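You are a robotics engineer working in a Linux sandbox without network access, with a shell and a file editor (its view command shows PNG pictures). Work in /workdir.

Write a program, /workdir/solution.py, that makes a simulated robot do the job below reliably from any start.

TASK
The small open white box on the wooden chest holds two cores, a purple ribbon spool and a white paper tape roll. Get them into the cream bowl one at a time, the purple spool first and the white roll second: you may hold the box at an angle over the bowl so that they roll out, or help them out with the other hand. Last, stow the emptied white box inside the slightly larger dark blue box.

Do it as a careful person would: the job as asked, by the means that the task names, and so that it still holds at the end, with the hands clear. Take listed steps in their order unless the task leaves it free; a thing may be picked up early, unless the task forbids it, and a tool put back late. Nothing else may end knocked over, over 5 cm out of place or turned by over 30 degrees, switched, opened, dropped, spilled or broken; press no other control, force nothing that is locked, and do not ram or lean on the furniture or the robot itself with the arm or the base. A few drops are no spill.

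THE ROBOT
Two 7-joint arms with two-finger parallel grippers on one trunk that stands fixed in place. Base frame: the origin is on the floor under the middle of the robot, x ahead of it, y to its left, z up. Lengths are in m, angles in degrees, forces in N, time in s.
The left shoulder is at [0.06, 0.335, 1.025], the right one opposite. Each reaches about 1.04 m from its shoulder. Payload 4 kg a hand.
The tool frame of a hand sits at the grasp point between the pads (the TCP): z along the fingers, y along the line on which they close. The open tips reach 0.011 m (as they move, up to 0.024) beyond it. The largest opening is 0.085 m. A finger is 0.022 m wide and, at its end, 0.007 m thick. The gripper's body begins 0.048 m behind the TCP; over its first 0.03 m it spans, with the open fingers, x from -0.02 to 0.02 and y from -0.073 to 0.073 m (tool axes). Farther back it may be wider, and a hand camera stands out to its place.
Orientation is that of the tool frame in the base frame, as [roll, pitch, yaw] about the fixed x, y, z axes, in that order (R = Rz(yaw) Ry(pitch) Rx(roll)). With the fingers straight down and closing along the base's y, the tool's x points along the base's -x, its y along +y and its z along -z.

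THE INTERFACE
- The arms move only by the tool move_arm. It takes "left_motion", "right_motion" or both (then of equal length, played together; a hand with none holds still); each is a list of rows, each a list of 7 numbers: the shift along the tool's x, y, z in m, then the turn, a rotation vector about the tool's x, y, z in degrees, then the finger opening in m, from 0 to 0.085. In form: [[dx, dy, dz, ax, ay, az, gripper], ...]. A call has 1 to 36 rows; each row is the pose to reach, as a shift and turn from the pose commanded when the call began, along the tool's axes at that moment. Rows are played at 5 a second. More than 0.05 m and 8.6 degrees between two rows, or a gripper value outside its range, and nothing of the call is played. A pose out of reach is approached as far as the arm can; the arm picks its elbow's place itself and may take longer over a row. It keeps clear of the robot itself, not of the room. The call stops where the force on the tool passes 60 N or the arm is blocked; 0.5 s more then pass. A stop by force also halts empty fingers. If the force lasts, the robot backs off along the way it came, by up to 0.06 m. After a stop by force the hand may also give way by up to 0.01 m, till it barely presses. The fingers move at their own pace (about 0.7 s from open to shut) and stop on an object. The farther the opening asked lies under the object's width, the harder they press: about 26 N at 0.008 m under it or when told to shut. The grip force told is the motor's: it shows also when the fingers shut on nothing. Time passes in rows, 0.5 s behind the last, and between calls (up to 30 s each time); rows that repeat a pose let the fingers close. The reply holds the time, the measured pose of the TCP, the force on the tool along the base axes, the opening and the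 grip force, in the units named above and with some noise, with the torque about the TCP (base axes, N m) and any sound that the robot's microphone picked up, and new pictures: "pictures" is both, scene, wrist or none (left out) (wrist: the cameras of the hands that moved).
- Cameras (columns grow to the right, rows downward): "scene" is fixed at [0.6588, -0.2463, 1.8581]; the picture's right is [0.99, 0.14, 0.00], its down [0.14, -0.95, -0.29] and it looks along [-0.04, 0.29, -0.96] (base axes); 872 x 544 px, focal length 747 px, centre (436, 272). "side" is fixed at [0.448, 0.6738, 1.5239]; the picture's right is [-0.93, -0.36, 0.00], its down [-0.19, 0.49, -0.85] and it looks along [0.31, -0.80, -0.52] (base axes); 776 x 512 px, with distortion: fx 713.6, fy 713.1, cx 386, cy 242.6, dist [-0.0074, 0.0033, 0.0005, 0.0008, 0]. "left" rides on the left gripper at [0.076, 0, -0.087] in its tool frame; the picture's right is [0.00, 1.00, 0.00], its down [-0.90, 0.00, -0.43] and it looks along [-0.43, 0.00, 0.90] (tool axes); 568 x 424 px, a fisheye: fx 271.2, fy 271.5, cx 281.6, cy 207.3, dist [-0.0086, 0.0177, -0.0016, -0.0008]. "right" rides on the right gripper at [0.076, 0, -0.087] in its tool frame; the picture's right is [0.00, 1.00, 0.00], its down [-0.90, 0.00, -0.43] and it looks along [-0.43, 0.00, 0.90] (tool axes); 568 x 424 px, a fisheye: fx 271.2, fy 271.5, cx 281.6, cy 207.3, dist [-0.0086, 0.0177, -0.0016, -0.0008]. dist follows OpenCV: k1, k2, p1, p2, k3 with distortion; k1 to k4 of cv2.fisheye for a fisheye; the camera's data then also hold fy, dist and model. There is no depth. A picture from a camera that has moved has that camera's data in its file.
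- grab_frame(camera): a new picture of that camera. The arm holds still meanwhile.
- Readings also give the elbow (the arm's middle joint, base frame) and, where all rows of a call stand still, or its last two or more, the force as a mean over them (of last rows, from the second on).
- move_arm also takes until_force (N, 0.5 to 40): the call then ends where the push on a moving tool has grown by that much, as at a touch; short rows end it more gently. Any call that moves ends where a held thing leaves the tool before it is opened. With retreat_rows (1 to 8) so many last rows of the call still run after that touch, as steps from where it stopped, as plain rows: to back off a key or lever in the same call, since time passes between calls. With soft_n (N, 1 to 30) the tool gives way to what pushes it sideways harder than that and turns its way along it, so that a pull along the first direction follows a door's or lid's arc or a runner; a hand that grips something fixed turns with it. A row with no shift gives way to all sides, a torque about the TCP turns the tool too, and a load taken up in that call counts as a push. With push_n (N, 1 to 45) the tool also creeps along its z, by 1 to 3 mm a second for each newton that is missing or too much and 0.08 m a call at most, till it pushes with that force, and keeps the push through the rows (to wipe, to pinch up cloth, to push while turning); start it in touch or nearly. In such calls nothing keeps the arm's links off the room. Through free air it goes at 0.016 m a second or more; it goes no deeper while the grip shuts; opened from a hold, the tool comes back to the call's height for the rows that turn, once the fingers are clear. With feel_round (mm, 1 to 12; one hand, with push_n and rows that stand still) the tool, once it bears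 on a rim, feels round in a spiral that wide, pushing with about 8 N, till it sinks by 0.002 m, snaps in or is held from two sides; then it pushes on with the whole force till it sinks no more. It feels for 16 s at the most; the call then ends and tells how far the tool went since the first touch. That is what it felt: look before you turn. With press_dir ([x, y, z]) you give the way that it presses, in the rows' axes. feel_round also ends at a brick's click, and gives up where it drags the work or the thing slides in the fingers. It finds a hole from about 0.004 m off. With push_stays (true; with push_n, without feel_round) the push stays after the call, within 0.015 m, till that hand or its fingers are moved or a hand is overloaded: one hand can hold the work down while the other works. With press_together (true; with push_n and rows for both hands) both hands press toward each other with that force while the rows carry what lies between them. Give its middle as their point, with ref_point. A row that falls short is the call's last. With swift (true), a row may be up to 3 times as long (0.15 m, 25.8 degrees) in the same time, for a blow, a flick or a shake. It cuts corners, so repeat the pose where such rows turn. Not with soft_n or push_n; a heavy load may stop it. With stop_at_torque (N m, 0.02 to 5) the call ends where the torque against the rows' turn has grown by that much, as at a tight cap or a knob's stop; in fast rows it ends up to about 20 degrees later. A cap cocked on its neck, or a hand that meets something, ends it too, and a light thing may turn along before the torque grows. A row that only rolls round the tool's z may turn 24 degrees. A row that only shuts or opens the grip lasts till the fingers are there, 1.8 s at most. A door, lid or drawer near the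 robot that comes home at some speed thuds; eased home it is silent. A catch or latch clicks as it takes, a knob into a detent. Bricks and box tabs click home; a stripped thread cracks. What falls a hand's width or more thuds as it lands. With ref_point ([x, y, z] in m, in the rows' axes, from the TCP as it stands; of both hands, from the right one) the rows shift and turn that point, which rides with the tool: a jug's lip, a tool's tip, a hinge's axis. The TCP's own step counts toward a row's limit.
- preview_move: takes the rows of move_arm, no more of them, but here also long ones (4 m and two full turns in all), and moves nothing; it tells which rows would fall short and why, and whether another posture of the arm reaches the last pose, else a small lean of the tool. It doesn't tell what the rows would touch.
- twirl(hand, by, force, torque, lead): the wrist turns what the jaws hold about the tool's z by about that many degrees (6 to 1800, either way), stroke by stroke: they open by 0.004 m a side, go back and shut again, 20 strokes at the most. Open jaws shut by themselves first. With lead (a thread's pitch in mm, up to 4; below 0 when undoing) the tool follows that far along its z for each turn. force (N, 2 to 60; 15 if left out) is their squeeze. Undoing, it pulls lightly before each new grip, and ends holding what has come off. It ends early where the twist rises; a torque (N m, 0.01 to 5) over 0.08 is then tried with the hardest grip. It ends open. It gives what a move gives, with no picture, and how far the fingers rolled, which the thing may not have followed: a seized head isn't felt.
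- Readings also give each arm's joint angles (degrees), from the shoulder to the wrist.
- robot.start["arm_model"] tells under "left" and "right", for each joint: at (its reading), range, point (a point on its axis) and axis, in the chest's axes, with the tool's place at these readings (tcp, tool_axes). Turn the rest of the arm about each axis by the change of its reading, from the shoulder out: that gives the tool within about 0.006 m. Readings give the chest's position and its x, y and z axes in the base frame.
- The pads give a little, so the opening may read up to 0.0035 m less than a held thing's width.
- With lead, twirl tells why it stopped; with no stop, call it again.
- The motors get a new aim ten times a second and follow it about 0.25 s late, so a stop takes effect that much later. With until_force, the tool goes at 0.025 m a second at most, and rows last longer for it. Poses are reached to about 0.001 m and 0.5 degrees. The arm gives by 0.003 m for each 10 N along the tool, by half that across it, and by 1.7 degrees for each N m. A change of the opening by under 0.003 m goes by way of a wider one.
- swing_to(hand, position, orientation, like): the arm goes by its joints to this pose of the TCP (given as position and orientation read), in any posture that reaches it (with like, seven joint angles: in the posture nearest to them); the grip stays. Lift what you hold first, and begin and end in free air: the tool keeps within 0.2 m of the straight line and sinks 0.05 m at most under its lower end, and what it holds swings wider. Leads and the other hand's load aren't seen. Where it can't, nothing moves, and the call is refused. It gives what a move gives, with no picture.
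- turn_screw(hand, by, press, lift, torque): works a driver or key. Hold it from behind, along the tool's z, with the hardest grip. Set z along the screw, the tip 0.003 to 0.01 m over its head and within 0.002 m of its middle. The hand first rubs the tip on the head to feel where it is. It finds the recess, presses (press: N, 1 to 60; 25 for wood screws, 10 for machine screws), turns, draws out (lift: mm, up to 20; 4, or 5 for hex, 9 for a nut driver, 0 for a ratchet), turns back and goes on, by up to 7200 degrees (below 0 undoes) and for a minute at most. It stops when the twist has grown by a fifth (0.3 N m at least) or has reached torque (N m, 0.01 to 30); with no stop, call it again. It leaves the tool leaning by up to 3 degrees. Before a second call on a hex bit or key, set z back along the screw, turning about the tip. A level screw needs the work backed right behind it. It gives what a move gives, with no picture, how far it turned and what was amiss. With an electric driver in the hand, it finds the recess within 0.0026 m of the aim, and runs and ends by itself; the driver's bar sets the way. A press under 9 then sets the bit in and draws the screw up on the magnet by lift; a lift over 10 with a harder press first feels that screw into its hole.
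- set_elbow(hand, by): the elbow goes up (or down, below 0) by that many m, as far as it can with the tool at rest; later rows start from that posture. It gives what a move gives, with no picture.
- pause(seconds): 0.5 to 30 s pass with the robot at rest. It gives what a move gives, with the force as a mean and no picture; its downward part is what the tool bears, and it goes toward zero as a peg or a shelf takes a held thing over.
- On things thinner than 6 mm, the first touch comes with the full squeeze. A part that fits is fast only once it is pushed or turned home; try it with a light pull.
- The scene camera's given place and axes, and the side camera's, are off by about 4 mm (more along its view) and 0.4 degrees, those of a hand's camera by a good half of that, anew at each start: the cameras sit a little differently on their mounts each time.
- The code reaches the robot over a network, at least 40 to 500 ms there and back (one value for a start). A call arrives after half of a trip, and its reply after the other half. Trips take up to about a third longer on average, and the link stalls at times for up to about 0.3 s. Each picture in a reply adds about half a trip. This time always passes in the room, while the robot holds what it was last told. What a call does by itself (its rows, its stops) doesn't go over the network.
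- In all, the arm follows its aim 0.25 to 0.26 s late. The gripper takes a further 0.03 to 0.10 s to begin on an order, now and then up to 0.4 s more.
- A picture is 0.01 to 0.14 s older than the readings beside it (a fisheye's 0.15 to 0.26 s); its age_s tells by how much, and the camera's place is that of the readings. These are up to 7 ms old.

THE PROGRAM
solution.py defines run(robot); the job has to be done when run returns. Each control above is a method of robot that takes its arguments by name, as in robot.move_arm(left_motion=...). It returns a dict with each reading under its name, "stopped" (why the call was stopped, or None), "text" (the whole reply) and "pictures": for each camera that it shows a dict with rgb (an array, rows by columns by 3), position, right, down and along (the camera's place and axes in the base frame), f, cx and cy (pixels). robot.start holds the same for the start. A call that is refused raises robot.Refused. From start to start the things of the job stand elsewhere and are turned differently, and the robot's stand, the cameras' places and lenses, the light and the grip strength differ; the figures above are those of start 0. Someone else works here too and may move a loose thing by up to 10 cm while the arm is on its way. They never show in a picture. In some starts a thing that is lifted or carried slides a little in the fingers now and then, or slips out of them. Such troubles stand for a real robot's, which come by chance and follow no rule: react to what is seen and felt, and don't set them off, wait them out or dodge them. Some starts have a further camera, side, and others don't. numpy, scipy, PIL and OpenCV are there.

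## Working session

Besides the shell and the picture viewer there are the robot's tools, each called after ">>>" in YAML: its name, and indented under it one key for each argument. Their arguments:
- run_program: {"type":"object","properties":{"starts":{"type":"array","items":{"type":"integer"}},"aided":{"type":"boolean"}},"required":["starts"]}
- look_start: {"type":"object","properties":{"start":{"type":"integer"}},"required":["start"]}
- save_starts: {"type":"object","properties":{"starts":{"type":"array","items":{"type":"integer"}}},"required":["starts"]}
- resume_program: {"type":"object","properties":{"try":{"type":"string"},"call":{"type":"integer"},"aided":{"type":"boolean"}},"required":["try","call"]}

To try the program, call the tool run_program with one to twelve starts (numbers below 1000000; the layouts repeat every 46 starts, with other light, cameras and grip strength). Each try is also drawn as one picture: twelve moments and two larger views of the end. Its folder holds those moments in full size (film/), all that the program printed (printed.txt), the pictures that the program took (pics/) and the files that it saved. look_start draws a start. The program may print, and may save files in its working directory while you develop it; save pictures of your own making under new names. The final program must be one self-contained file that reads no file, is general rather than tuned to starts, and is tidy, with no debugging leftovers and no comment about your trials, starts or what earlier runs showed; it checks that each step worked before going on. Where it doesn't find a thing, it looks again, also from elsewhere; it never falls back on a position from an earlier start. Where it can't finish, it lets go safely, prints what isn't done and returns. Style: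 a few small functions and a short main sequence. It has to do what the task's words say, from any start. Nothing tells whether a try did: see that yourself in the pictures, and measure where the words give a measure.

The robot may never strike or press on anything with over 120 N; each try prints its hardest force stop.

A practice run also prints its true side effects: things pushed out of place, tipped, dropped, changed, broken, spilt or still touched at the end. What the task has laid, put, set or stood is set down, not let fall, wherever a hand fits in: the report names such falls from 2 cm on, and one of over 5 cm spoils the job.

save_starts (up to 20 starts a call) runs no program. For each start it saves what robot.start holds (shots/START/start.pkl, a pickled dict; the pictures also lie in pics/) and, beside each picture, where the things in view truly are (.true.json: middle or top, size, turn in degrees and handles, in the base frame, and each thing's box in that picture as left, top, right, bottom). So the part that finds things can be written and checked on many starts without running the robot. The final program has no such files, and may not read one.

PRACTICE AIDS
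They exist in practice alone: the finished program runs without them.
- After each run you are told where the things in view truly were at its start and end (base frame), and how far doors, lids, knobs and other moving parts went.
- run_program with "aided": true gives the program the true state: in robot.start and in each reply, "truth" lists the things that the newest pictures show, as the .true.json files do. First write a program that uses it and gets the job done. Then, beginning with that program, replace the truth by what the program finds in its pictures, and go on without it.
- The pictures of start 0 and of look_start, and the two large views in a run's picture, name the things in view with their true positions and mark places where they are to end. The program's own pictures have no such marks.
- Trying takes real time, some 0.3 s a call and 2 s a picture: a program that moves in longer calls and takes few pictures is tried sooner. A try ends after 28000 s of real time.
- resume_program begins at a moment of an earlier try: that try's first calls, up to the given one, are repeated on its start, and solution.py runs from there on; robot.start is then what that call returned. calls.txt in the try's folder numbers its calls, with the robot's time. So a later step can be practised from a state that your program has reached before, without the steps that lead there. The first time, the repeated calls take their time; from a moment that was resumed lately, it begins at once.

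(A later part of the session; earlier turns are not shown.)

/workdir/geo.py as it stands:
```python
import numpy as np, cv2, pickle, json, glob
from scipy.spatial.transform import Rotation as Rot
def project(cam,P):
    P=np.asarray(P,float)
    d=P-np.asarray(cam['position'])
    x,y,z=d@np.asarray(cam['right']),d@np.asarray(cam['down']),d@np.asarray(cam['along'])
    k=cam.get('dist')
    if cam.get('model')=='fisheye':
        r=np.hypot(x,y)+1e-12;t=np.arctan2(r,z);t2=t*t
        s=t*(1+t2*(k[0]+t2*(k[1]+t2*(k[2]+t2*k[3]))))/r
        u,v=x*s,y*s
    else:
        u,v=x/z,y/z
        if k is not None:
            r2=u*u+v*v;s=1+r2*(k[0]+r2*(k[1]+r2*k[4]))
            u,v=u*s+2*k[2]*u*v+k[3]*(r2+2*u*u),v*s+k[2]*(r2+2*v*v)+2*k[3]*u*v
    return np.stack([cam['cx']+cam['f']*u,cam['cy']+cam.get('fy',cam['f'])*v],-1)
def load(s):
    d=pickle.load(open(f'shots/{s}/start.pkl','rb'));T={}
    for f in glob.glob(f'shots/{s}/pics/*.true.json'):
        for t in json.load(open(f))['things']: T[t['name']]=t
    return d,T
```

```bash
cd /workdir; ls; cat build.sh; wc -l dev.py dbg.py; sed -n 1,380p dev.py
```

```text
__pycache__
build.sh
crop.py
dbg.py
dev.py
dev_old1.py
geo.py
mont.py
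off.py
pics
runs
shots
solution.py
start0
t1.py
t10.py
t2.py
t3.py
t4.py
t5.py
t6.py
t7.py
t8.py
t9.py
tab.py
v
vis.py
#!/bin/bash
cd /workdir
if [ "$1" = final ]; then grep -v '# DBG' dev.py > solution.py; else cat dev.py dbg.py > solution.py; fi
python3 -m py_compile solution.py && wc -l solution.py
  733 dev.py
   36 dbg.py
  769 total
"""Lifts two cores out of a white box into a bowl, then stows the white box in a blue one."""
import functools
import itertools
from collections import namedtuple

import cv2
import numpy as np
from scipy.spatial.transform import Rotation as Rot

CHEST_TOP = 0.85
CLEAR = CHEST_TOP + 0.165
WORKPLACE = np.array([0.78, 0.0, CHEST_TOP])
UP = np.array([0.0, 0.0, 1.0])
OPEN, TIP, FINGER_HALF_WIDTH = 0.085, 0.023, 0.011
CAMERA_AT, CAMERA_LOOKS = np.array([0.076, 0, -0.087]), np.array([-0.43, 0, 0.9])
HAND_LENGTH, WRIST_REACH = 0.31, 0.722
SEEN, CLEARLY_SEEN = 0.35, 0.62
TRIES = 6
RNG = np.random.default_rng(0)
Grip = namedtuple("Grip", "pose depth width opening")


class Trouble(Exception):
    """A step did not work out."""


# ---------------------------------------------------------------- geometry

def spin(axis, degrees):
    return Rot.from_euler(axis, degrees, degrees=True)


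def leaning(lean, heading=0):
    """Fingers down, tipped forward by lean towards heading, camera on the upper side."""
    return spin("z", heading) * spin("y", -lean) * spin("x", 180)


def bearing(vector):
    return np.degrees(np.arctan2(vector[1], vector[0]))


def apart(a, b):
    """The distance between two places, seen from above."""
    return np.linalg.norm((a - b)[:2])


class Pose:
    def __init__(self, at=(0, 0, 0), turn=Rot.identity()):
        self.at, self.turn = np.array(at, float), turn

    def __mul__(self, other):
        return Pose(self(other.at), self.turn * other.turn)

    def __add__(self, shift):
        return Pose(self.at + shift, self.turn)

    def __call__(self, points):
        return self.turn.apply(points) + self.at

    def inv(self):
        return Pose(-self.turn.inv().apply(self.at), self.turn.inv())

    def toward(self, other, part):
        turn = Rot.from_rotvec((self.turn.inv() * other.turn).as_rotvec() * part)
        return Pose(self.at + (other.at - self.at) * part, self.turn * turn)

    @property
    def axis(self):
        return self.turn.apply(UP)

    @property
    def tilt(self):
        return np.degrees(np.arccos(np.clip(self.axis[2], -1, 1)))


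# ---------------------------------------------------------------- the things

class Thing:
    """A hollow thing. Its pose is that of the middle of its mouth, with z pointing out of the mouth.

    Its rests are the ways in which it may lie on the chest, the likeliest first:
    a pose, and by how much height, tilt and yaw may differ from that.
    """
    square = False

    def __init__(self, name, tint, half, height, wall):
        self.name, self.tint, self.half, self.height, self.wall = name, tint, half, height, wall
        self.pose = None
        self.rests = [(Pose(UP * height), 0, 0, 45 * self.square)]
        part, copies = self.edge_part()
        turns = spin("z", np.arange(copies) * 360 / copies).as_matrix().transpose(0, 2, 1)
        self.points, self.along = ((np.array(part)[:, i:i + 3] @ turns).reshape(-1, 3) for i in (0, 3))
        self.weight = np.tile(np.array(part)[:, 6], copies)
        self.skin = np.array(list(itertools.product(*[(-half / 2, 0, half / 2)] * 2, [-height / 2])))

    @property
    def middle(self):
        return self.pose(UP * -self.height / 2)

    def edge_part(self):
        """Rows of (point, direction, weight) on its edges, and how often they repeat around the axis."""
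        return [(self.half, 0, 0, 0, 1, 0, 1)], 48

    def visible(self, eyes):
        return np.ones((len(eyes), len(self.points)))

    def gap(self, points):
        """How near the points come to the wall; below 0 where one is in it."""
        x, y, z = self.pose.inv()(points).T
        return np.maximum(self.beside(x, y), abs(z + self.height / 2) - self.height / 2).min()

    def beside(self, x, y):
        radius = np.maximum(abs(x), abs(y)) if self.square else np.hypot(x, y)
        return abs(radius - self.half + self.wall / 2) - self.wall / 2


class Box(Thing):
    square = True

    def edge_part(self):
        half, spots = self.half - self.wall / 2, np.linspace(-0.9, 0.9, 10)
        rim = [(half, half * s, 0, 0, 1, 0, 1) for s in spots]
        foot = [(half, half * s, -self.height, 0, 1, 0, 0.6) for s in spots[1::2]]
        corner = [(half, half, -self.height * s, 0, 0, 1, 0.6) for s in (0.15, 0.4, 0.65, 0.9)]
        return rim + foot + corner, 4

    def visible(self, eyes):
        flat, depth, eyes = self.points[:, :2], -self.points[:, 2:], eyes[:, None]
        in_mouth = flat + (eyes[..., :2] - flat) * depth / np.maximum(eyes[..., 2:] + depth, 1e-6)
        facing = (abs(flat) > self.half - self.wall) & (eyes[..., :2] * np.sign(flat) > self.half)
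        return (abs(in_mouth).max(-1) < self.half) | facing.any(-1)


class Core(Thing):
    def __init__(self, *description):
        super().__init__(*description)
        lying = Pose(UP * (self.half + 0.01), spin("y", 90))
        self.rests = [(Pose(UP * (self.height + 0.004)), 0, 0, 0), (lying, 0.012, 15, 180),
                      (Pose(UP * (self.height + 0.02)), 0.02, 35, 0)]

    def edge_part(self):
        rings = [(radius, 0, z, 0, 1, 0, 1) for radius in (self.half, self.half - self.wall) for z in (0, -self.height)]
        flank = [(self.half, 0, -self.height * s, 0, 0, 1, 1.5) for s in (0.15, 0.4, 0.6, 0.85)]
        return rings + flank, 24

    def visible(self, eyes):
        flat, at_mouth = self.points[:, :2], self.points[:, 2] == 0
        radius = np.linalg.norm(flat, axis=1)
        facing = eyes[:, :2] @ (flat / radius[:, None]).T - self.half
        grazing = abs(facing) < 0.13 * (np.linalg.norm(eyes[:, :2], axis=1, keepdims=True) - self.half)
        before = np.where(at_mouth, eyes[:, 2:], -self.height - eyes[:, 2:])
        at_other_end = flat + (eyes[:, None, :2] - flat) * (self.height / np.maximum(-before, 1e-6))[..., None]
        through_hole = np.linalg.norm(at_other_end, axis=2) < self.half - self.wall
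        rings = (before > 0) | np.where(radius > self.half - self.wall / 2, facing > 0, through_hole)
        return np.where(self.along[:, 2] > 0, grazing, rings)

    def beside(self, x, y):
        return np.hypot(x, y) - self.half

    def grips(self):
        """Ways to hold it: by the wall with one finger in the hole, round its girth, or by its two ends."""
        inner = np.sqrt((self.half - self.wall) ** 2 - FINGER_HALF_WIDTH ** 2)
        middle = UP * -self.height / 2
        holds = [(leaning(lean), [depth / 2 * np.tan(np.radians(lean)), side * (self.half + inner) / 2, -depth], depth, self.half - inner)
                 for lean, depth, side in itertools.product((0, 6, 12, 18, 26, 35), (0.026, 0.022, 0.018), (1, -1))
                 if depth * np.tan(np.radians(lean)) < 0.009 or depth < 0.02]
        holds += [(spin("y", 90) * leaning(lean), middle + [-0.01, 0, 0], 0.02, 2 * self.half) for lean in range(-30, 31, 15)]
        holds += [(spin("x", 90) * leaning(0), middle, 0.02, self.height)]
        for (turn, tip, depth, width), flip, around in itertools.product(holds, (0, 180), range(0, 360, 5)):
            frame = Pose(middle, spin("z", around) * spin("x", flip)) * Pose(-middle)
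            yield Grip(frame * Pose(tip, turn) * Pose(UP * -TIP), depth, width, width + 0.012)


# ---------------------------------------------------------------- seeing

class View:
    """One picture, prepared for matching: edge directions at three blurs, and colour maps."""

    def __init__(self, robot, name):
        self.camera = camera = robot.grab_frame(camera=name)["pictures"][name]
        self.eye = np.array(camera["position"], float)
        self.axes = np.array([camera["right"], camera["down"], camera["along"]], float)
        log = np.log(cv2.GaussianBlur(camera["rgb"].astype(np.float32), (0, 0), 0.7) + 25)
        self.edges = edge_fields(log)
        self.tints = tint_maps(log)
        self.free = np.ones(log.shape[:2], np.float32)

    def project(self, points):
        camera = self.camera
        x, y, z = np.moveaxis((points - self.eye) @ self.axes.T, -1, 0)
        k = camera.get("dist", np.zeros(4))
        if camera.get("model") == "fisheye":
            radius = np.hypot(x, y) + 1e-9
            angle = np.arctan2(radius, z)
            scale = angle * np.polyval([k[3], k[2], k[1], k[0], 1], angle * angle) / radius
        else:
            z = np.maximum(z, 0.01)
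            scale = np.polyval([k[1], k[0], 1], np.minimum((x * x + y * y) / (z * z), 1)) / z
        return np.stack([camera["cx"] + camera["f"] * scale * x,
                         camera["cy"] + camera.get("fy", camera["f"]) * scale * y], -1).astype(np.float32)

    def hide(self, points):
        """Leaves out of the matching what lies behind the body that these points span."""
        hull = cv2.convexHull(self.project(points).astype(np.int32))
        cv2.fillConvexPoly(self.free, hull, 0)
        cv2.polylines(self.free, [hull], True, 0, 7)


def edge_fields(log):
    red, green, blue = np.moveaxis(log, 2, 0)
    layers = np.dstack([log.mean(2), 2 * (red - blue), 1.2 * (red + blue - 2 * green)])
    gx, gy = (cv2.Scharr(layers, -1, *order) / 32 for order in ((1, 0), (0, 1)))
    field = np.dstack([(gx * gx - gy * gy).sum(2), 2 * (gx * gy).sum(2)])
    power = np.linalg.norm(field, axis=2)
    across = np.arctan2(field[..., 1], field[..., 0]) / 2
    rows, columns = np.indices(power.shape, np.float32)
    for step in (1, -1):
        beside = cv2.remap(power, columns + step * np.cos(across), rows + step * np.sin(across), cv2.INTER_LINEAR)
        field[power < beside] = 0
    field /= power[..., None] + 0.02 ** 2
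    return [cv2.GaussianBlur(field, (0, 0), blur) * (2.5 * blur) for blur in (6.0, 2.5, 1.0)]


def tint_maps(log):
    light = log.mean(2)
    middle = np.median(light)
    dark = np.clip((middle - 0.6 - light) / 0.3, 0, 1)
    red, blue = (c - np.median(c[light >= middle]) / 2 for c in (log[..., 0] - log[..., 1], log[..., 2] - log[..., 1]))
    return {"white": np.clip((0.2 - np.hypot(red, blue)) / 0.08, 0, 1) * (1 - dark),
            "blue": np.maximum(dark, np.clip((blue - 0.15) / 0.1, 0, 1)),
            "purple": np.clip((np.minimum(red, blue) - 0.02) / 0.08, 0, 1)}


def sample(image, pixels):
    return cv2.remap(image, pixels, None, cv2.INTER_LINEAR)


def match(thing, places, turns, views, level):
    """How well the thing's edges and colour agree with the views (0 to 1), for many poses at once."""
    turns, places, total = turns.as_matrix(), places[:, None], 0
    rows = turns.transpose(0, 2, 1)
    points = thing.points @ rows + places
    for view in views:
        pixels = view.project(points)
        dx, dy = np.moveaxis(view.project(points + 0.001 * thing.along @ rows) - pixels, -1, 0)
        field = sample(view.edges[level], pixels)
        edge = (field[..., 0] * (dy * dy - dx * dx) - field[..., 1] * 2 * dx * dy) / (dx * dx + dy * dy + 1e-9)
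        weight = thing.weight * thing.visible(((view.eye - places) @ turns)[:, 0])
        seen = weight * sample(view.free, pixels)
        support = (np.tanh(1.3 * edge) * seen).sum(1) / (0.8 * seen.sum(1) + 0.2 * weight.sum(1) + 1e-9)
        skin = view.project(thing.skin @ rows + places)
        tint = sample(np.maximum(view.tints[thing.tint], 1 - view.free), skin).mean(1)
        total = total + support * (0.5 + np.minimum(tint, 0.5))
    return total / len(views)


def fit(thing, views, guess, reach, rise=0.0, tilt=0.0, yaw=0.0):
    """The best pose near the guess, and its match: random trials, of which the best climb on."""
    def unpack(offsets):
        turns = Rot.from_rotvec(offsets[:, 3:] * [1, 1, 0]) * Rot.from_rotvec(offsets[:, 3:] * UP)
        return guess.at + offsets[:, :3], turns * guess.turn

    def rate(offsets, level):
        return match(thing, *unpack(offsets), views, level)

    spread = np.r_[reach, reach, rise, np.radians([tilt, tilt, yaw])]
    batches = spread * RNG.uniform(-1, 1, (2 + int(reach * 70), 2000, 6))
    values = np.concatenate([rate(batch, 0) for batch in batches])
    best = batches.reshape(-1, 6)[np.argsort(-values)[:20]]
    step = np.minimum(spread, [0.012, 0.012, 0.008, 0.08, 0.08, 0.15])
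    for level in np.repeat([0, 1, 2], 9):
        trials = best[:, None] + step * RNG.normal(size=(len(best), 40, 6)) * RNG.uniform(size=(len(best), 40, 1))
        trials[:, 0] = best
        values = rate(trials.reshape(-1, 6), level).reshape(len(best), -1)
        best = trials[np.arange(len(best)), values.argmax(1)]
        step = step * 0.89
    places, turns = unpack(best)
    winner = values.max(1).argmax()
    dbg_fit(thing, views, Pose(places[winner], turns[winner]), values.max())  # DBG
    return Pose(places[winner], turns[winner]), values.max()


def recognise(thing, views, near, reach):
    """The likeliest way in which the thing rests near that place, or None if nothing there matches."""
    best, best_value = None, SEEN
    for rank, (rest, *slack) in enumerate(thing.rests):
        pose, value = fit(thing, views, rest + [near[0], near[1], CHEST_TOP], reach, *slack)
        if value - 0.07 * (rank > 0) > best_value:
            best, best_value = pose, value - 0.07 * (rank > 0)
        if best_value > CLEARLY_SEEN:
            break
    return best


def confirm(thing, view):
    """Corrects the thing's pose by a last look. It is trouble if the thing is no longer there."""
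    pose, value = fit(thing, [view], thing.pose, 0.008, yaw=4 * thing.square)
    _, elsewhere = fit(thing, [view], thing.pose, 0.11, yaw=45 * thing.square)
    if value < max(SEEN, elsewhere - 0.1):
        raise Trouble(f"the {thing.name} is no longer where it was")
    thing.pose = pose


# ---------------------------------------------------------------- moving

@functools.cache
def hand_outline(opening):
    """Points on the gripper's outer edges, in the tool frame."""
    half, wide, points = opening / 2, FINGER_HALF_WIDTH, []
    finger = np.array([(wide, half, TIP), (wide, half + 0.007, TIP), (wide, half + 0.014, 0.015), (wide, half + 0.014, -0.006),
                       (wide, half + 0.018, -0.016), (0.014, half + 0.033, -0.025), (0.014, 0.062 + half / 4, -0.067)])
    knuckle = np.array([(wide, half, TIP), (wide, half, -0.014), (0.02, half + 0.008, -0.017), (0.02, 0.013, -0.08)])
    block = np.array([(0.04, 0.018, -0.075), (0.058, 0.018, -0.075), (0.058, 0.018, -0.113), (0.045, 0.02, -0.2)])
    for line in (finger, knuckle, block):
        for a, b in zip(line, line[1:]):
            points.extend(np.linspace(a, b, 2 + int(np.linalg.norm(b - a) / 0.002)))
    return np.concatenate([np.array(points) * [x, y, 1] for x in (1, -1) for y in (1, -1)])


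def roominess(room):
    """Points for a plan that leaves the hand this much room."""
    return 1000 * min(room, 0.004) - 10 * (room < 0.001)


class Arm:
    def __init__(self, robot, hand):
        self.robot, self.hand = robot, hand
        self.shoulder = np.array([0.06, 0.335 if hand == "left" else -0.335, 1.025])
        self.home = Pose(self.shoulder * [1, 0.9, 1] + [0.32, 0, 0.125], leaning(20))
        self.opening, self.load, self.width = OPEN, None, 0
        self.note(robot.start)
        self.aim = self.pose

    def note(self, reply):
        self.pose = Pose(reply[self.hand + "_position"], spin("xyz", reply[self.hand + "_orientation"]))
        self.fingers_apart, self.stopped = reply[self.hand + "_opening"], reply.get("stopped")
        self.reply = reply  # DBG

    def unfold(self):
        """Swings to the home pose, in the posture with the elbow up and the wrist's joints mid-range."""
        self.note(self.robot.swing_to(hand=self.hand, position=self.home.at.tolist(), like=[0, -13, 0, 102, 0, 71, 0],
                                      orientation=self.home.turn.as_euler("xyz", degrees=True).tolist()))
        self.aim = self.pose

    def spare(self, pose):
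        """How much farther the arm could stretch at this pose."""
        return WRIST_REACH - np.linalg.norm(pose.at - HAND_LENGTH * pose.axis - self.shoulder)

    def swerve(self, pose):
        """By how much the hand is turned away from the line in which the arm reaches out."""
        return (bearing(pose.turn.apply([0, 1, 0])) - bearing(pose.at - self.shoulder) + 270) % 360 - 180

    def within_reach(self, pose, pivot=None):
        """The pose, leaning away from the shoulder, about the pivot or the TCP, by as much as it takes to reach it."""
        hinge = spin("z", bearing(pose.at - self.shoulder)).apply([0, -1, 0])
        pivot = pose.at if pivot is None else pivot
        options = (Pose(pivot, Rot.from_rotvec(hinge * more, degrees=True)) * (pose + -pivot) for more in range(45))
        return next((option for option in options if self.spare(option) > 0), pose)

    def at_height(self, pose, height):
        return self.within_reach(pose + UP * max(height - pose.at[2], 0))

    def go(self, *way, opening=None, **options):
        """Moves through the poses in straight, eased lines. Returns whether it got to the last one."""
        self.opening = self.opening if opening is None else opening
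        poses = []
        for a, b in zip((self.aim,) + way, way):
            size = max(np.linalg.norm(b.at - a.at) / 0.03, (a.turn.inv() * b.turn).magnitude() / 0.093)
            poses += [a.toward(b, (1 - np.cos(angle)) / 2) for angle in np.linspace(0, np.pi, 3 + int(size))[1:]]
        poses.append(way[-1])
        for first in range(0, len(poses), 36):
            steps = [self.aim.inv() * pose for pose in poses[first:first + 36]]
            rows = [[*step.at.tolist(), *step.turn.as_rotvec(degrees=True).tolist(), self.opening] for step in steps]
            self.note(self.robot.move_arm(**{self.hand + "_motion": rows}, **options))
            self.aim = self.aim * steps[-1]
            dbg_move(self, options)  # DBG
            arrived = not self.stopped and np.linalg.norm(self.aim.at - self.pose.at) < 0.006
            self.aim = self.aim if arrived else self.pose
            self.check_load()
            if not arrived:
```

```bash
cd /workdir; sed -n 380,760p dev.py
```

```text
            if not arrived:
                return False
        return True

    def must_go(self, *way, **options):
        if not self.go(*way, **options):
            raise Trouble(f"the {self.hand} arm did not get to its goal: {self.stopped or 'out of reach'}")

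    def check_load(self):
        if self.load and self.fingers_apart < 0.4 * self.width:
            lost, self.load = self.load, None
            lost.pose = self.pose * self.grip.inv()
            raise Trouble(f"the {lost.name} slipped out of the fingers")

    def travel(self, pose, opening=None):
        """Goes to a pose over the chest, rising clear of the things on it first."""
        if self.aim.at[2] < CLEAR - 0.035:
            self.must_go(self.at_height(self.aim, CLEAR))
        self.must_go(pose, opening=opening)

    def look(self):
        view = View(self.robot, self.hand)
        outline = hand_outline(self.fingers_apart)
        for side, (back, front) in itertools.product((1, -1), ((-0.03, TIP), (-0.06, -0.015))):
            view.hide(self.pose(outline[(outline[:, 1] * side >= 0) & (outline[:, 2] > back) & (outline[:, 2] <= front)]))
        return view

    def look_at(self, place, distance, aside=0.0):
        """Brings the hand camera before the place, as nearly over it as the arm's reach allows."""
        target = np.array([place[0], place[1], CHEST_TOP + 0.09])
        for lean in range(20, 72, 2):
            turn = leaning(lean, bearing(target - self.shoulder))
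            pose = Pose(target - turn.apply(CAMERA_AT + distance * CAMERA_LOOKS + [0, aside, 0]), turn)
            if self.spare(pose) > 0.005:
                break
        self.travel(pose, 0 if self.load else OPEN)
        return self.look()

    def pick(self, thing, grip):
        """Takes hold of the thing, after a last look from just above it."""
        self.travel(self.at_height(thing.pose * grip.pose + UP * 0.055, CLEAR - 0.03), grip.opening)
        confirm(thing, self.look())
        pinch = thing.pose * grip.pose
        self.go(pinch, until_force=4)
        if np.linalg.norm(pinch.at - self.pose.at) > 0.008:
            raise Trouble(f"the fingers met something on their way to the {thing.name}")
        self.go(self.aim, opening=0)
        if not 0.4 * grip.width < self.fingers_apart < grip.width + 0.007:
            raise Trouble(f"the fingers did not close on the {thing.name}")
        self.load, self.width, self.origin = thing, self.fingers_apart, self.aim
        self.grip = thing.pose.inv() * self.pose

    def measure_load(self):
        """Sees how the held thing sits in the fingers by now, and returns the view with that thing left out."""
        view = self.look()
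        pose, value = fit(self.load, [view], self.pose * self.grip.inv(), 0.012, 0.015, 12, 8)
        if value < SEEN:
            raise Trouble(f"the {self.load.name} does not sit well in the fingers")
        self.load.pose, self.grip = pose, pose.inv() * self.pose
        view.hide(pose(self.load.points))
        return view

    def let_go(self, away=None):
        """Opens the fingers a little, draws them out and rises clear."""
        self.load = None
        self.go(self.aim, opening=min(self.fingers_apart * 1.3 + 0.003, OPEN))
        out = self.within_reach(self.aim + 0.035 * (-self.aim.axis if away is None else away))
        self.go(out, self.at_height(out, CLEAR))

    def retreat(self):
        """Sets what the hand still holds back where it came from, and takes the hand out of everything."""
        if self.load:
            height = max(self.aim.at[2], CLEAR + self.load.height)
            self.must_go(self.at_height(self.aim, height), self.at_height(self.origin, height))
            self.go(self.origin, until_force=3)
        if self.opening == 0 or self.aim.at[2] < CLEAR - 0.035:
            self.let_go(UP)


# ---------------------------------------------------------------- finding

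class Job:
    def __init__(self, robot):
        self.robot = robot
        self.arms = [Arm(robot, "left"), Arm(robot, "right")]
        self.white = Box("white box", "white", 0.059, 0.087, 0.003)
        self.blue = Box("blue box", "blue", 0.072, 0.107, 0.003)
        self.bowl = Thing("bowl", "white", 0.082, 0.076, 0.004)
        self.spool = Core("purple spool", "purple", 0.021, 0.052, 0.003)
        self.roll = Core("white roll", "white", 0.0283, 0.037, 0.0088)
        self.white.rests.append((Pose(UP * 0.13), 0.045, 30, 45))
        self.blue.rests = [(Pose(UP * 0.122), 0.015, 12, 45)]

    def use(self, arm):
        """Makes this the working arm, and takes the other one out of its way."""
        if arm is not self.arm:
            self.arm.travel(self.arm.home)
            self.arm = arm
        return arm

    def others(self, thing):
        things = (self.white, self.blue, self.bowl, self.spool, self.roll)
        return [other for other in things if other is not thing and other.pose]


def overviews(job):
    """Wide views of the chest, each from another place."""
    job.arm.travel(job.arm.home)
    for camera in ("scene", "side"):
        if camera in job.robot.start["pictures"]:
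            yield View(job.robot, camera)
    for aside in (0.12, -0.12):
        yield job.arm.look_at(WORKPLACE + [-0.05, aside, 0], 0.35)


def search(job, thing):
    """Places where the thing may be: where it was last seen, then where wide views show something like it."""
    if thing.pose:
        yield thing.pose.at
    for view in overviews(job):
        for sought in (thing, job.white, job.bowl) if isinstance(thing, Core) else (thing,):
            pose = recognise(sought, [view], WORKPLACE, 0.38)
            if pose:
                yield pose.at


def find(job, thing):
    """Fixes the thing's pose with the hand camera from two sides, and returns these views."""
    for place in search(job, thing):
        for _ in range(3):
            distance = 0.25 if thing is job.blue else 0.2
            views = [job.arm.look_at(place, distance, aside + RNG.uniform(-0.005, 0.005)) for aside in (0.03, -0.03)]
            pose = recognise(thing, views, place, 0.13)
            if pose is None:
                break
            if apart(pose.at, place) < 0.06:
                thing.pose = pose
                return views
            place = pose.at
    raise Trouble(f"the {thing.name} was not found")


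def notice(views, things):
    """Brings the poses of those things up to date that these views show near their last places."""
    for thing in things:
        thing.pose = recognise(thing, views, thing.pose.at, 0.11) or thing.pose


def survey(job):
    """Finds the boxes and the bowl. The cores are first looked for in the white box."""
    view = View(job.robot, "scene")
    for thing in (job.white, job.bowl, job.blue):
        thing.pose = recognise(thing, [view], WORKPLACE, 0.38)
    for thing in (job.blue, job.bowl, job.white):
        if thing.pose is None or thing is not job.blue:
            find(job, thing)
    for core in (job.spool, job.roll):
        core.pose = core.rests[0][0] + [*job.white.pose.at[:2], CHEST_TOP]


# ---------------------------------------------------------------- the cores

def is_in_bowl(job, core):
    views = find(job, core)
    near = [thing for thing in job.others(core) if thing is not job.blue and apart(thing.pose.at, core.pose.at) < 0.13]
    notice(views, near)
    return apart(core.middle, job.bowl.middle) < 0.06 and core.middle[2] < job.bowl.pose.at[2]


def plan_core_grip(job, core):
    """The arm and the grip that leave the hand the most room."""
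    options = []
    for grip in core.grips():
        pose = core.pose * grip.pose
        for arm in job.arms if pose.axis[2] < -0.75 else ():
            if arm.spare(pose + UP * 0.05) > 0 and abs(arm.swerve(pose)) < 80:
                hand = pose(hand_outline(grip.opening))
                room = min(hand[:, 2].min() - CHEST_TOP - 0.003, *(thing.gap(hand) for thing in job.others(core)))
                value = roominess(room) + 450 * grip.depth - (180 - pose.tilt) / 15 - abs(arm.swerve(pose)) / 60 + 2 * (arm is job.arm)
                options.append((value, room, arm, grip))
    if not options:
        raise Trouble(f"the {core.name} is out of reach")
    _, room, arm, grip = max(options, key=lambda option: option[0])
    print("grip", arm.hand, round(room, 4), grip.depth, round(grip.width, 4), round(180 - (core.pose * grip.pose).tilt), round(arm.swerve(core.pose * grip.pose)))  # DBG
    return arm, grip


def plan_set_down(job, core, other):
    """The hand's pose that sets the held core on the bowl's floor, with room for the other one."""
    arm, bowl, options = job.arm, job.bowl.pose.at, []
    body = arm.grip.inv()(core.points)
    outline = np.concatenate([body, hand_outline(arm.width + 0.006)])
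    outward = spin("z", bearing(bowl - arm.shoulder))
    for swerve in (-30, 0, 30):
        turn = spin("z", swerve - arm.swerve(Pose(bowl, arm.origin.turn))) * arm.origin.turn
        turn = arm.within_reach(Pose(bowl + outward.apply([0.035, 0, 0]), turn)).turn
        offset = [*turn.apply(body).mean(0)[:2], turn.apply(body)[:, 2].min()]
        for out, around in itertools.product((0.025, 0.032, 0.04), range(0, 360, 30)):
            spot = bowl + (outward * spin("z", around)).apply([out, 0, (out - 0.025) / 2 + 0.007 - job.bowl.height])
            pose = Pose(spot - offset, turn)
            room = min(other.gap(pose(outline)), job.bowl.gap(pose(outline)))
            options.append((roominess(room) - 400 * out - abs(swerve) / 60 + np.cos(np.radians(around)), pose))
    return max(options, key=lambda option: option[0])[1]


def move_core(job, core):
    other = job.roll if core is job.spool else job.spool
    arm, grip = plan_core_grip(job, core)
    job.use(arm).pick(core, grip)
    for _ in range(3):
        down, before = plan_set_down(job, core, other), job.bowl.pose.at
        arm.travel(arm.at_height(down, CLEAR))
        pose = recognise(job.bowl, [arm.look()], before, 0.12)
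        if pose is None:
            break
        job.bowl.pose = pose
        if apart(pose.at, before) < 0.008:
            arm.must_go(arm.within_reach(down + UP * 0.07))
            arm.go(down, until_force=2.5)
            core.pose = arm.pose * arm.grip.inv()
            if core.middle[2] < pose.at[2]:
                return arm.let_go()
        elif apart(other.middle, before) < job.bowl.half:
            other.pose += pose.at - before
    raise Trouble(f"the {core.name} could not be set down in the bowl")


# ---------------------------------------------------------------- the box

def is_stowed(job):
    views = find(job, job.white)
    if apart(job.white.middle, job.blue.middle) > 0.1:
        return False
    for view in views:
        view.hide(job.white.pose(job.white.points[job.white.points[:, 2] == 0]))
    job.blue.pose, value = fit(job.blue, views, job.blue.pose, 0.02, 0.003, 2, 10)
    within = job.blue.pose.inv() * job.white.pose
    print("within", np.round(within.at, 3), round(within.tilt, 1), round(value, 2))  # DBG
    return value > SEEN and abs(within.at[:2]).max() < 0.02 and within.at[2] < 0.015 and within.tilt < 12


def stow_poses(job, side, lift):
    """The white box in the blue box's frame: above it, half in, and tipped with its far edge at the floor.

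    The tipping keeps the held wall, on this side, high enough for the finger to fit between the boxes.
    """
    white, blue = job.white, job.blue
    tipped = spin("x", 10 * side)
    far_rim, far_foot = tipped.apply([[0, -side * white.half, 0], [0, -side * white.half, -white.height]])
    rest = Pose([0, -side * (blue.half - 0.004) - far_rim[1], 0.006 + lift - blue.height - far_foot[2]], tipped)
    return Pose(UP * (white.height + 0.02)), Pose(UP * (white.height - 0.04)), rest


def box_grip(box, side, lean, along, depth):
    turn = leaning(lean)
    tip = np.array([along, side * (box.half - box.wall / 2), FINGER_HALF_WIDTH * np.sin(np.radians(lean)) - depth])
    return Grip(Pose(tip, turn) * Pose(UP * -TIP), depth, box.wall, 0.024)


def plan_stow(job, arms):
    """The arm, the grip and the way into the blue box that leave the most room and reach to spare."""
    options, slim, wide = [], hand_outline(0.005), hand_outline(0.024)
    quarters = [Pose(turn=spin("z", 90 * k)) for k in range(4)]
    for arm, first, second in itertools.product(arms, quarters, quarters):
        start, goal = job.white.pose * first, job.blue.pose * second
        swerve = max(abs(arm.swerve(pose * Pose(turn=leaning(0)))) for pose in (start, goal))
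        for side, lean, along, depth in itertools.product((1, -1), range(10, 66, 3) if swerve < 65 else (), np.arange(-0.015, 0.021, 0.005), (0.032, 0.028, 0.024, 0.02)):
            grip = box_grip(job.white, side, lean, along, depth)
            pinch = start * grip.pose
            spare, _, last = (arm.spare(goal * pose * grip.pose) for pose in stow_poses(job, side, 0))
            if min(spare + 0.03, last, arm.spare(pinch + UP * 0.05)) > 0:
                room = min(job.white.gap(pinch(wide[wide[:, 2] < 0])), job.bowl.gap(pinch(wide)), job.blue.gap(pinch(wide)))
                lift = next(lift for lift in np.arange(0, 1, 0.002)
                            if job.blue.gap((goal * stow_poses(job, side, lift)[-1] * grip.pose)(slim)) > 0.0005)
                value = roominess(room) + 450 * depth - 250 * lift + 150 * min(spare, 0.012) - lean / 12 - swerve / 40 - 40 * abs(along)
                options.append((value, arm, grip, side, start, goal, stow_poses(job, side, lift)))
                options[-1] += (arm.hand, side, lean, along, depth, np.round([spare, room, lift], 4), round(swerve)),  # DBG
    if not options:
        raise Trouble("the boxes are out of reach")
    _, arm, grip, side, job.white.pose, job.blue.pose, way, *note = max(options, key=lambda option: option[0])
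    print("stow", *note)  # DBG
    return arm, grip, side, way


def stow(job):
    arm = job.use(plan_stow(job, job.arms)[0])
    if apart(job.white.middle, job.blue.middle) > 0.1:
        find(job, job.blue)
    _, grip, side, (above, half_in, rest) = plan_stow(job, [arm])

    def hand_at(pose):
        box = job.blue.pose * pose
        return arm.within_reach(box * arm.grip, box(UP * -job.white.height))

    arm.pick(job.white, grip)
    height = hand_at(above).at[2] + 0.02
    arm.must_go(arm.at_height(arm.aim, height))
    arm.must_go(arm.at_height(job.blue.pose * Pose([-0.05, -side * 0.07, 0]) * above * arm.grip, height))
    confirm(job.blue, arm.measure_load())
    for _ in range(3):
        arm.must_go(hand_at(above))
        arm.measure_load()
        arm.must_go(hand_at(above))
        if arm.go(hand_at(half_in), until_force=3):
            arm.go(hand_at(rest), until_force=3)
        job.white.pose = arm.pose * arm.grip.inv()
        print("short", np.round(job.white.pose.at - (job.blue.pose * rest).at, 3))  # DBG
        if job.white.pose.at[2] < (job.blue.pose * rest).at[2] + 0.02:
            arm.look()  # DBG
            return arm.let_go(job.blue.pose.axis)
    raise Trouble("the white box does not go into the blue one")


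# ---------------------------------------------------------------- the job

def achieve(job, is_done, act, *things):
    """Looks, and acts till the look shows that it is done. After trouble the hand backs out and starts anew."""
    for _ in range(TRIES):
        try:
            job.arm.retreat()
            if is_done(job, *things):
                return True
            act(job, *things)
        except (Trouble, job.robot.Refused) as trouble:
            print("Trouble:", trouble)
    return False


def is_surveyed(job):
    return job.roll.pose is not None


def is_parked(job):
    return np.linalg.norm(job.arm.pose.at - job.arm.home.at) < 0.01


def park(job):
    job.arm.travel(job.arm.home, OPEN)


def run(robot):
    dbg_start(robot)  # DBG
    job = Job(robot)
    for arm in job.arms:
        arm.unfold()
    steps = [("find the boxes and the bowl", is_surveyed, survey),
             ("get the purple spool into the bowl", is_in_bowl, move_core, job.spool),
             ("get the white roll into the bowl", is_in_bowl, move_core, job.roll),
             ("stow the white box in the blue one", is_stowed, stow)]
    while steps and achieve(job, *steps[0][1:]):
        steps.pop(0)
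    achieve(job, is_parked, park)
    print("Not done: " + "; ".join(step[0] for step in steps) if steps else "Done.")
```

```bash
cd /workdir; cat dbg.py; cat off.py; cat t5.py; cat t6.py
```

```text
import builtins, sys, time
_log = open("log.txt", "w", buffering=1)
_truth = {}
_n = [0]
_NAMES = {"white box": "small white gift box", "blue box": "small blue gift box", "bowl": "scrap bowl", "purple spool": "purple ribbon spool", "white roll": "white tape roll"}
def print(*a, **k):
    builtins.print(*a, file=_log)
    if _log.tell() and a and isinstance(a[0], str) and (a[0][0].isupper()): builtins.print(f"#{_n[0]}", *a)
def dbg_start(robot):
    def wrap(name):
        f = getattr(robot, name)
        def g(*a, **k):
            r = f(*a, **k); _n[0] += 1
            for t in r.get("truth", []) or []:
                o = _truth.get(t["name"]); _truth[t["name"]] = t
                if t["name"] in _NAMES.values() and (not o or np.linalg.norm(np.subtract(o["centre"], t["centre"])) > 0.004):
                    print(f"    truth#{_n[0]}", t["name"], t["centre"], t.get("yaw"), t.get("tilt"))
            return r
        setattr(robot, name, g)
    for n in ("move_arm", "grab_frame", "swing_to", "pause", "preview_move"): wrap(n)
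def dbg_fit(thing, views, pose, value):
    c = pose(UP * -thing.height / 2); t = _truth.get(_NAMES[thing.name]); o = ""
    if t: o = f"err {np.round(1000 * (c - t['centre'])).astype(int)} tilt* {t['tilt']}" + (f" yawerr {(bearing(pose.turn.apply([1, 0, 0])) - t['yaw'] + 45) % 90 - 45:.1f}" if thing.square else "")
    f = sys._getframe(2)
    print(f"  fit#{_n[0]} {f.f_back.f_code.co_name}/{f.f_code.co_name} {thing.name} v{value:.2f} {np.round(c, 3)} tilt {pose.tilt:.1f} yaw {bearing(pose.turn.apply([1, 0, 0])):.0f}", o)
    v = views[-1]; im = v.camera["rgb"][..., ::-1].copy(); im[v.free < 1] = im[v.free < 1] // 2 + np.uint8([40, 0, 0])
    im = cv2.resize(im, None, fx=1.5, fy=1.5)
    for q in v.project(pose(thing.points))[thing.visible(pose.inv()(v.eye)[None])[0] > 0]:
        cv2.circle(im, tuple(int(x) for x in np.round((q + .5) * 1.5 - .5)), 1, (0, 255, 0), -1)
    cv2.imwrite(f"fit_{_n[0]:03d}_{thing.name.replace(' ', '')}_{value:.2f}.jpg", im)
def dbg_move(arm, options):
    r = arm.reply; h = arm.hand
    extra = [l for l in r["text"].split("\n") if not l.startswith(("t:", "left_", "right_", "chest", "left joints", "right joints"))]
    print(f"mv#{_n[0]} t{r['t']} {h[0]} {np.round(arm.pose.at, 3)} e{np.round(1000 * (arm.pose.at - arm.aim.at)).astype(int)} {np.degrees((arm.pose.turn.inv() * arm.aim.turn).magnitude()):.1f} F{r[h + '_force']} o{r[h + '_opening']} g{r[h + '_gripper_force']} j4:{r[h + '_joint angles'][3]:.0f}", options.get("until_force", ""), *extra)
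import json, cv2, numpy as np, glob, os, time
os.chdir('/workdir/v')
exec(open('/workdir/dev.py').read())
def dbg_fit(*a): pass
class Fake:
    def __init__(self, f):
        self.c = json.load(open(f + '.json')); self.c['rgb'] = cv2.imread(f + '.png')[..., ::-1].copy()
    def grab_frame(self, camera): return {"pictures": {camera: self.c}}
def view(f): return View(Fake(f), "x")
class R0:
    start = {h + k: v for h in ("left", "right") for k, v in (("_position", [0.4, 0, 1.1]), ("_orientation", [180, 0, 0]), ("_opening", 0.08))}
job = Job(R0)
exec(open('/workdir/off.py').read())
job.white.pose = Pose([0.69, 0.05, 0.937]); job.bowl.pose = Pose([0.70,-0.13,0.926]); job.blue.pose=Pose([0.95,0,0.965], spin("z",30))
for wx, wy in ((0.69,0.05),(0.64,0.15)):
    job.white.pose = Pose([wx, wy, 0.937])
    job.spool.pose = Pose([wx+.027, wy+.027, 0.906]); job.roll.pose = Pose([wx-.022, wy-.022, 0.891])
    t=time.time(); arm, grip = plan_core_grip(job, job.spool); print(time.time()-t, (job.spool.pose*grip.pose).at)
    arm.grip = grip.pose; arm.origin = job.spool.pose*grip.pose; arm.width=grip.width
    t=time.time(); d = plan_set_down(job, job.spool, job.roll); job.spool.pose = d*grip.pose.inv(); print(time.time()-t, job.spool.middle-job.bowl.pose.at, job.spool.pose.tilt, arm.swerve(d))
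    t=time.time(); arm, grip = plan_core_grip(job, job.roll); print(time.time()-t, (job.roll.pose*grip.pose).at)
    arm.grip = grip.pose; arm.origin = job.roll.pose*grip.pose; arm.width=grip.width
    t=time.time(); d = plan_set_down(job, job.roll, job.spool); job.roll.pose = d*grip.pose.inv(); print(time.time()-t, job.roll.middle-job.bowl.pose.at, job.roll.pose.tilt, arm.swerve(d))
    t=time.time(); plan_stow(job, job.arms); print(time.time()-t)
import sys; sys.path.insert(0,'/workdir')
import geo, os
os.chdir('/workdir'); T = [geo.load(s)[1] for s in range(36)]
exec(open('/workdir/off.py').read())
def P(t, thing, tilt=False):
    return Pose(t['centre'], spin('z', t['yaw'])) * Pose(UP*thing.height/2)
for s in range(36):
    t = T[s]
    job.white.pose = P(t['small white gift box'], job.white); job.bowl.pose = P(t['scrap bowl'], job.bowl); job.blue.pose = P(t['small blue gift box'], job.blue)
    print(s, np.round(job.blue.pose.at,2), t['small blue gift box']['tilt'], end=' '); t0=time.time()
    try: plan_stow(job, job.arms)
    except Trouble as e: print(e)
print(time.time()-t0)
```

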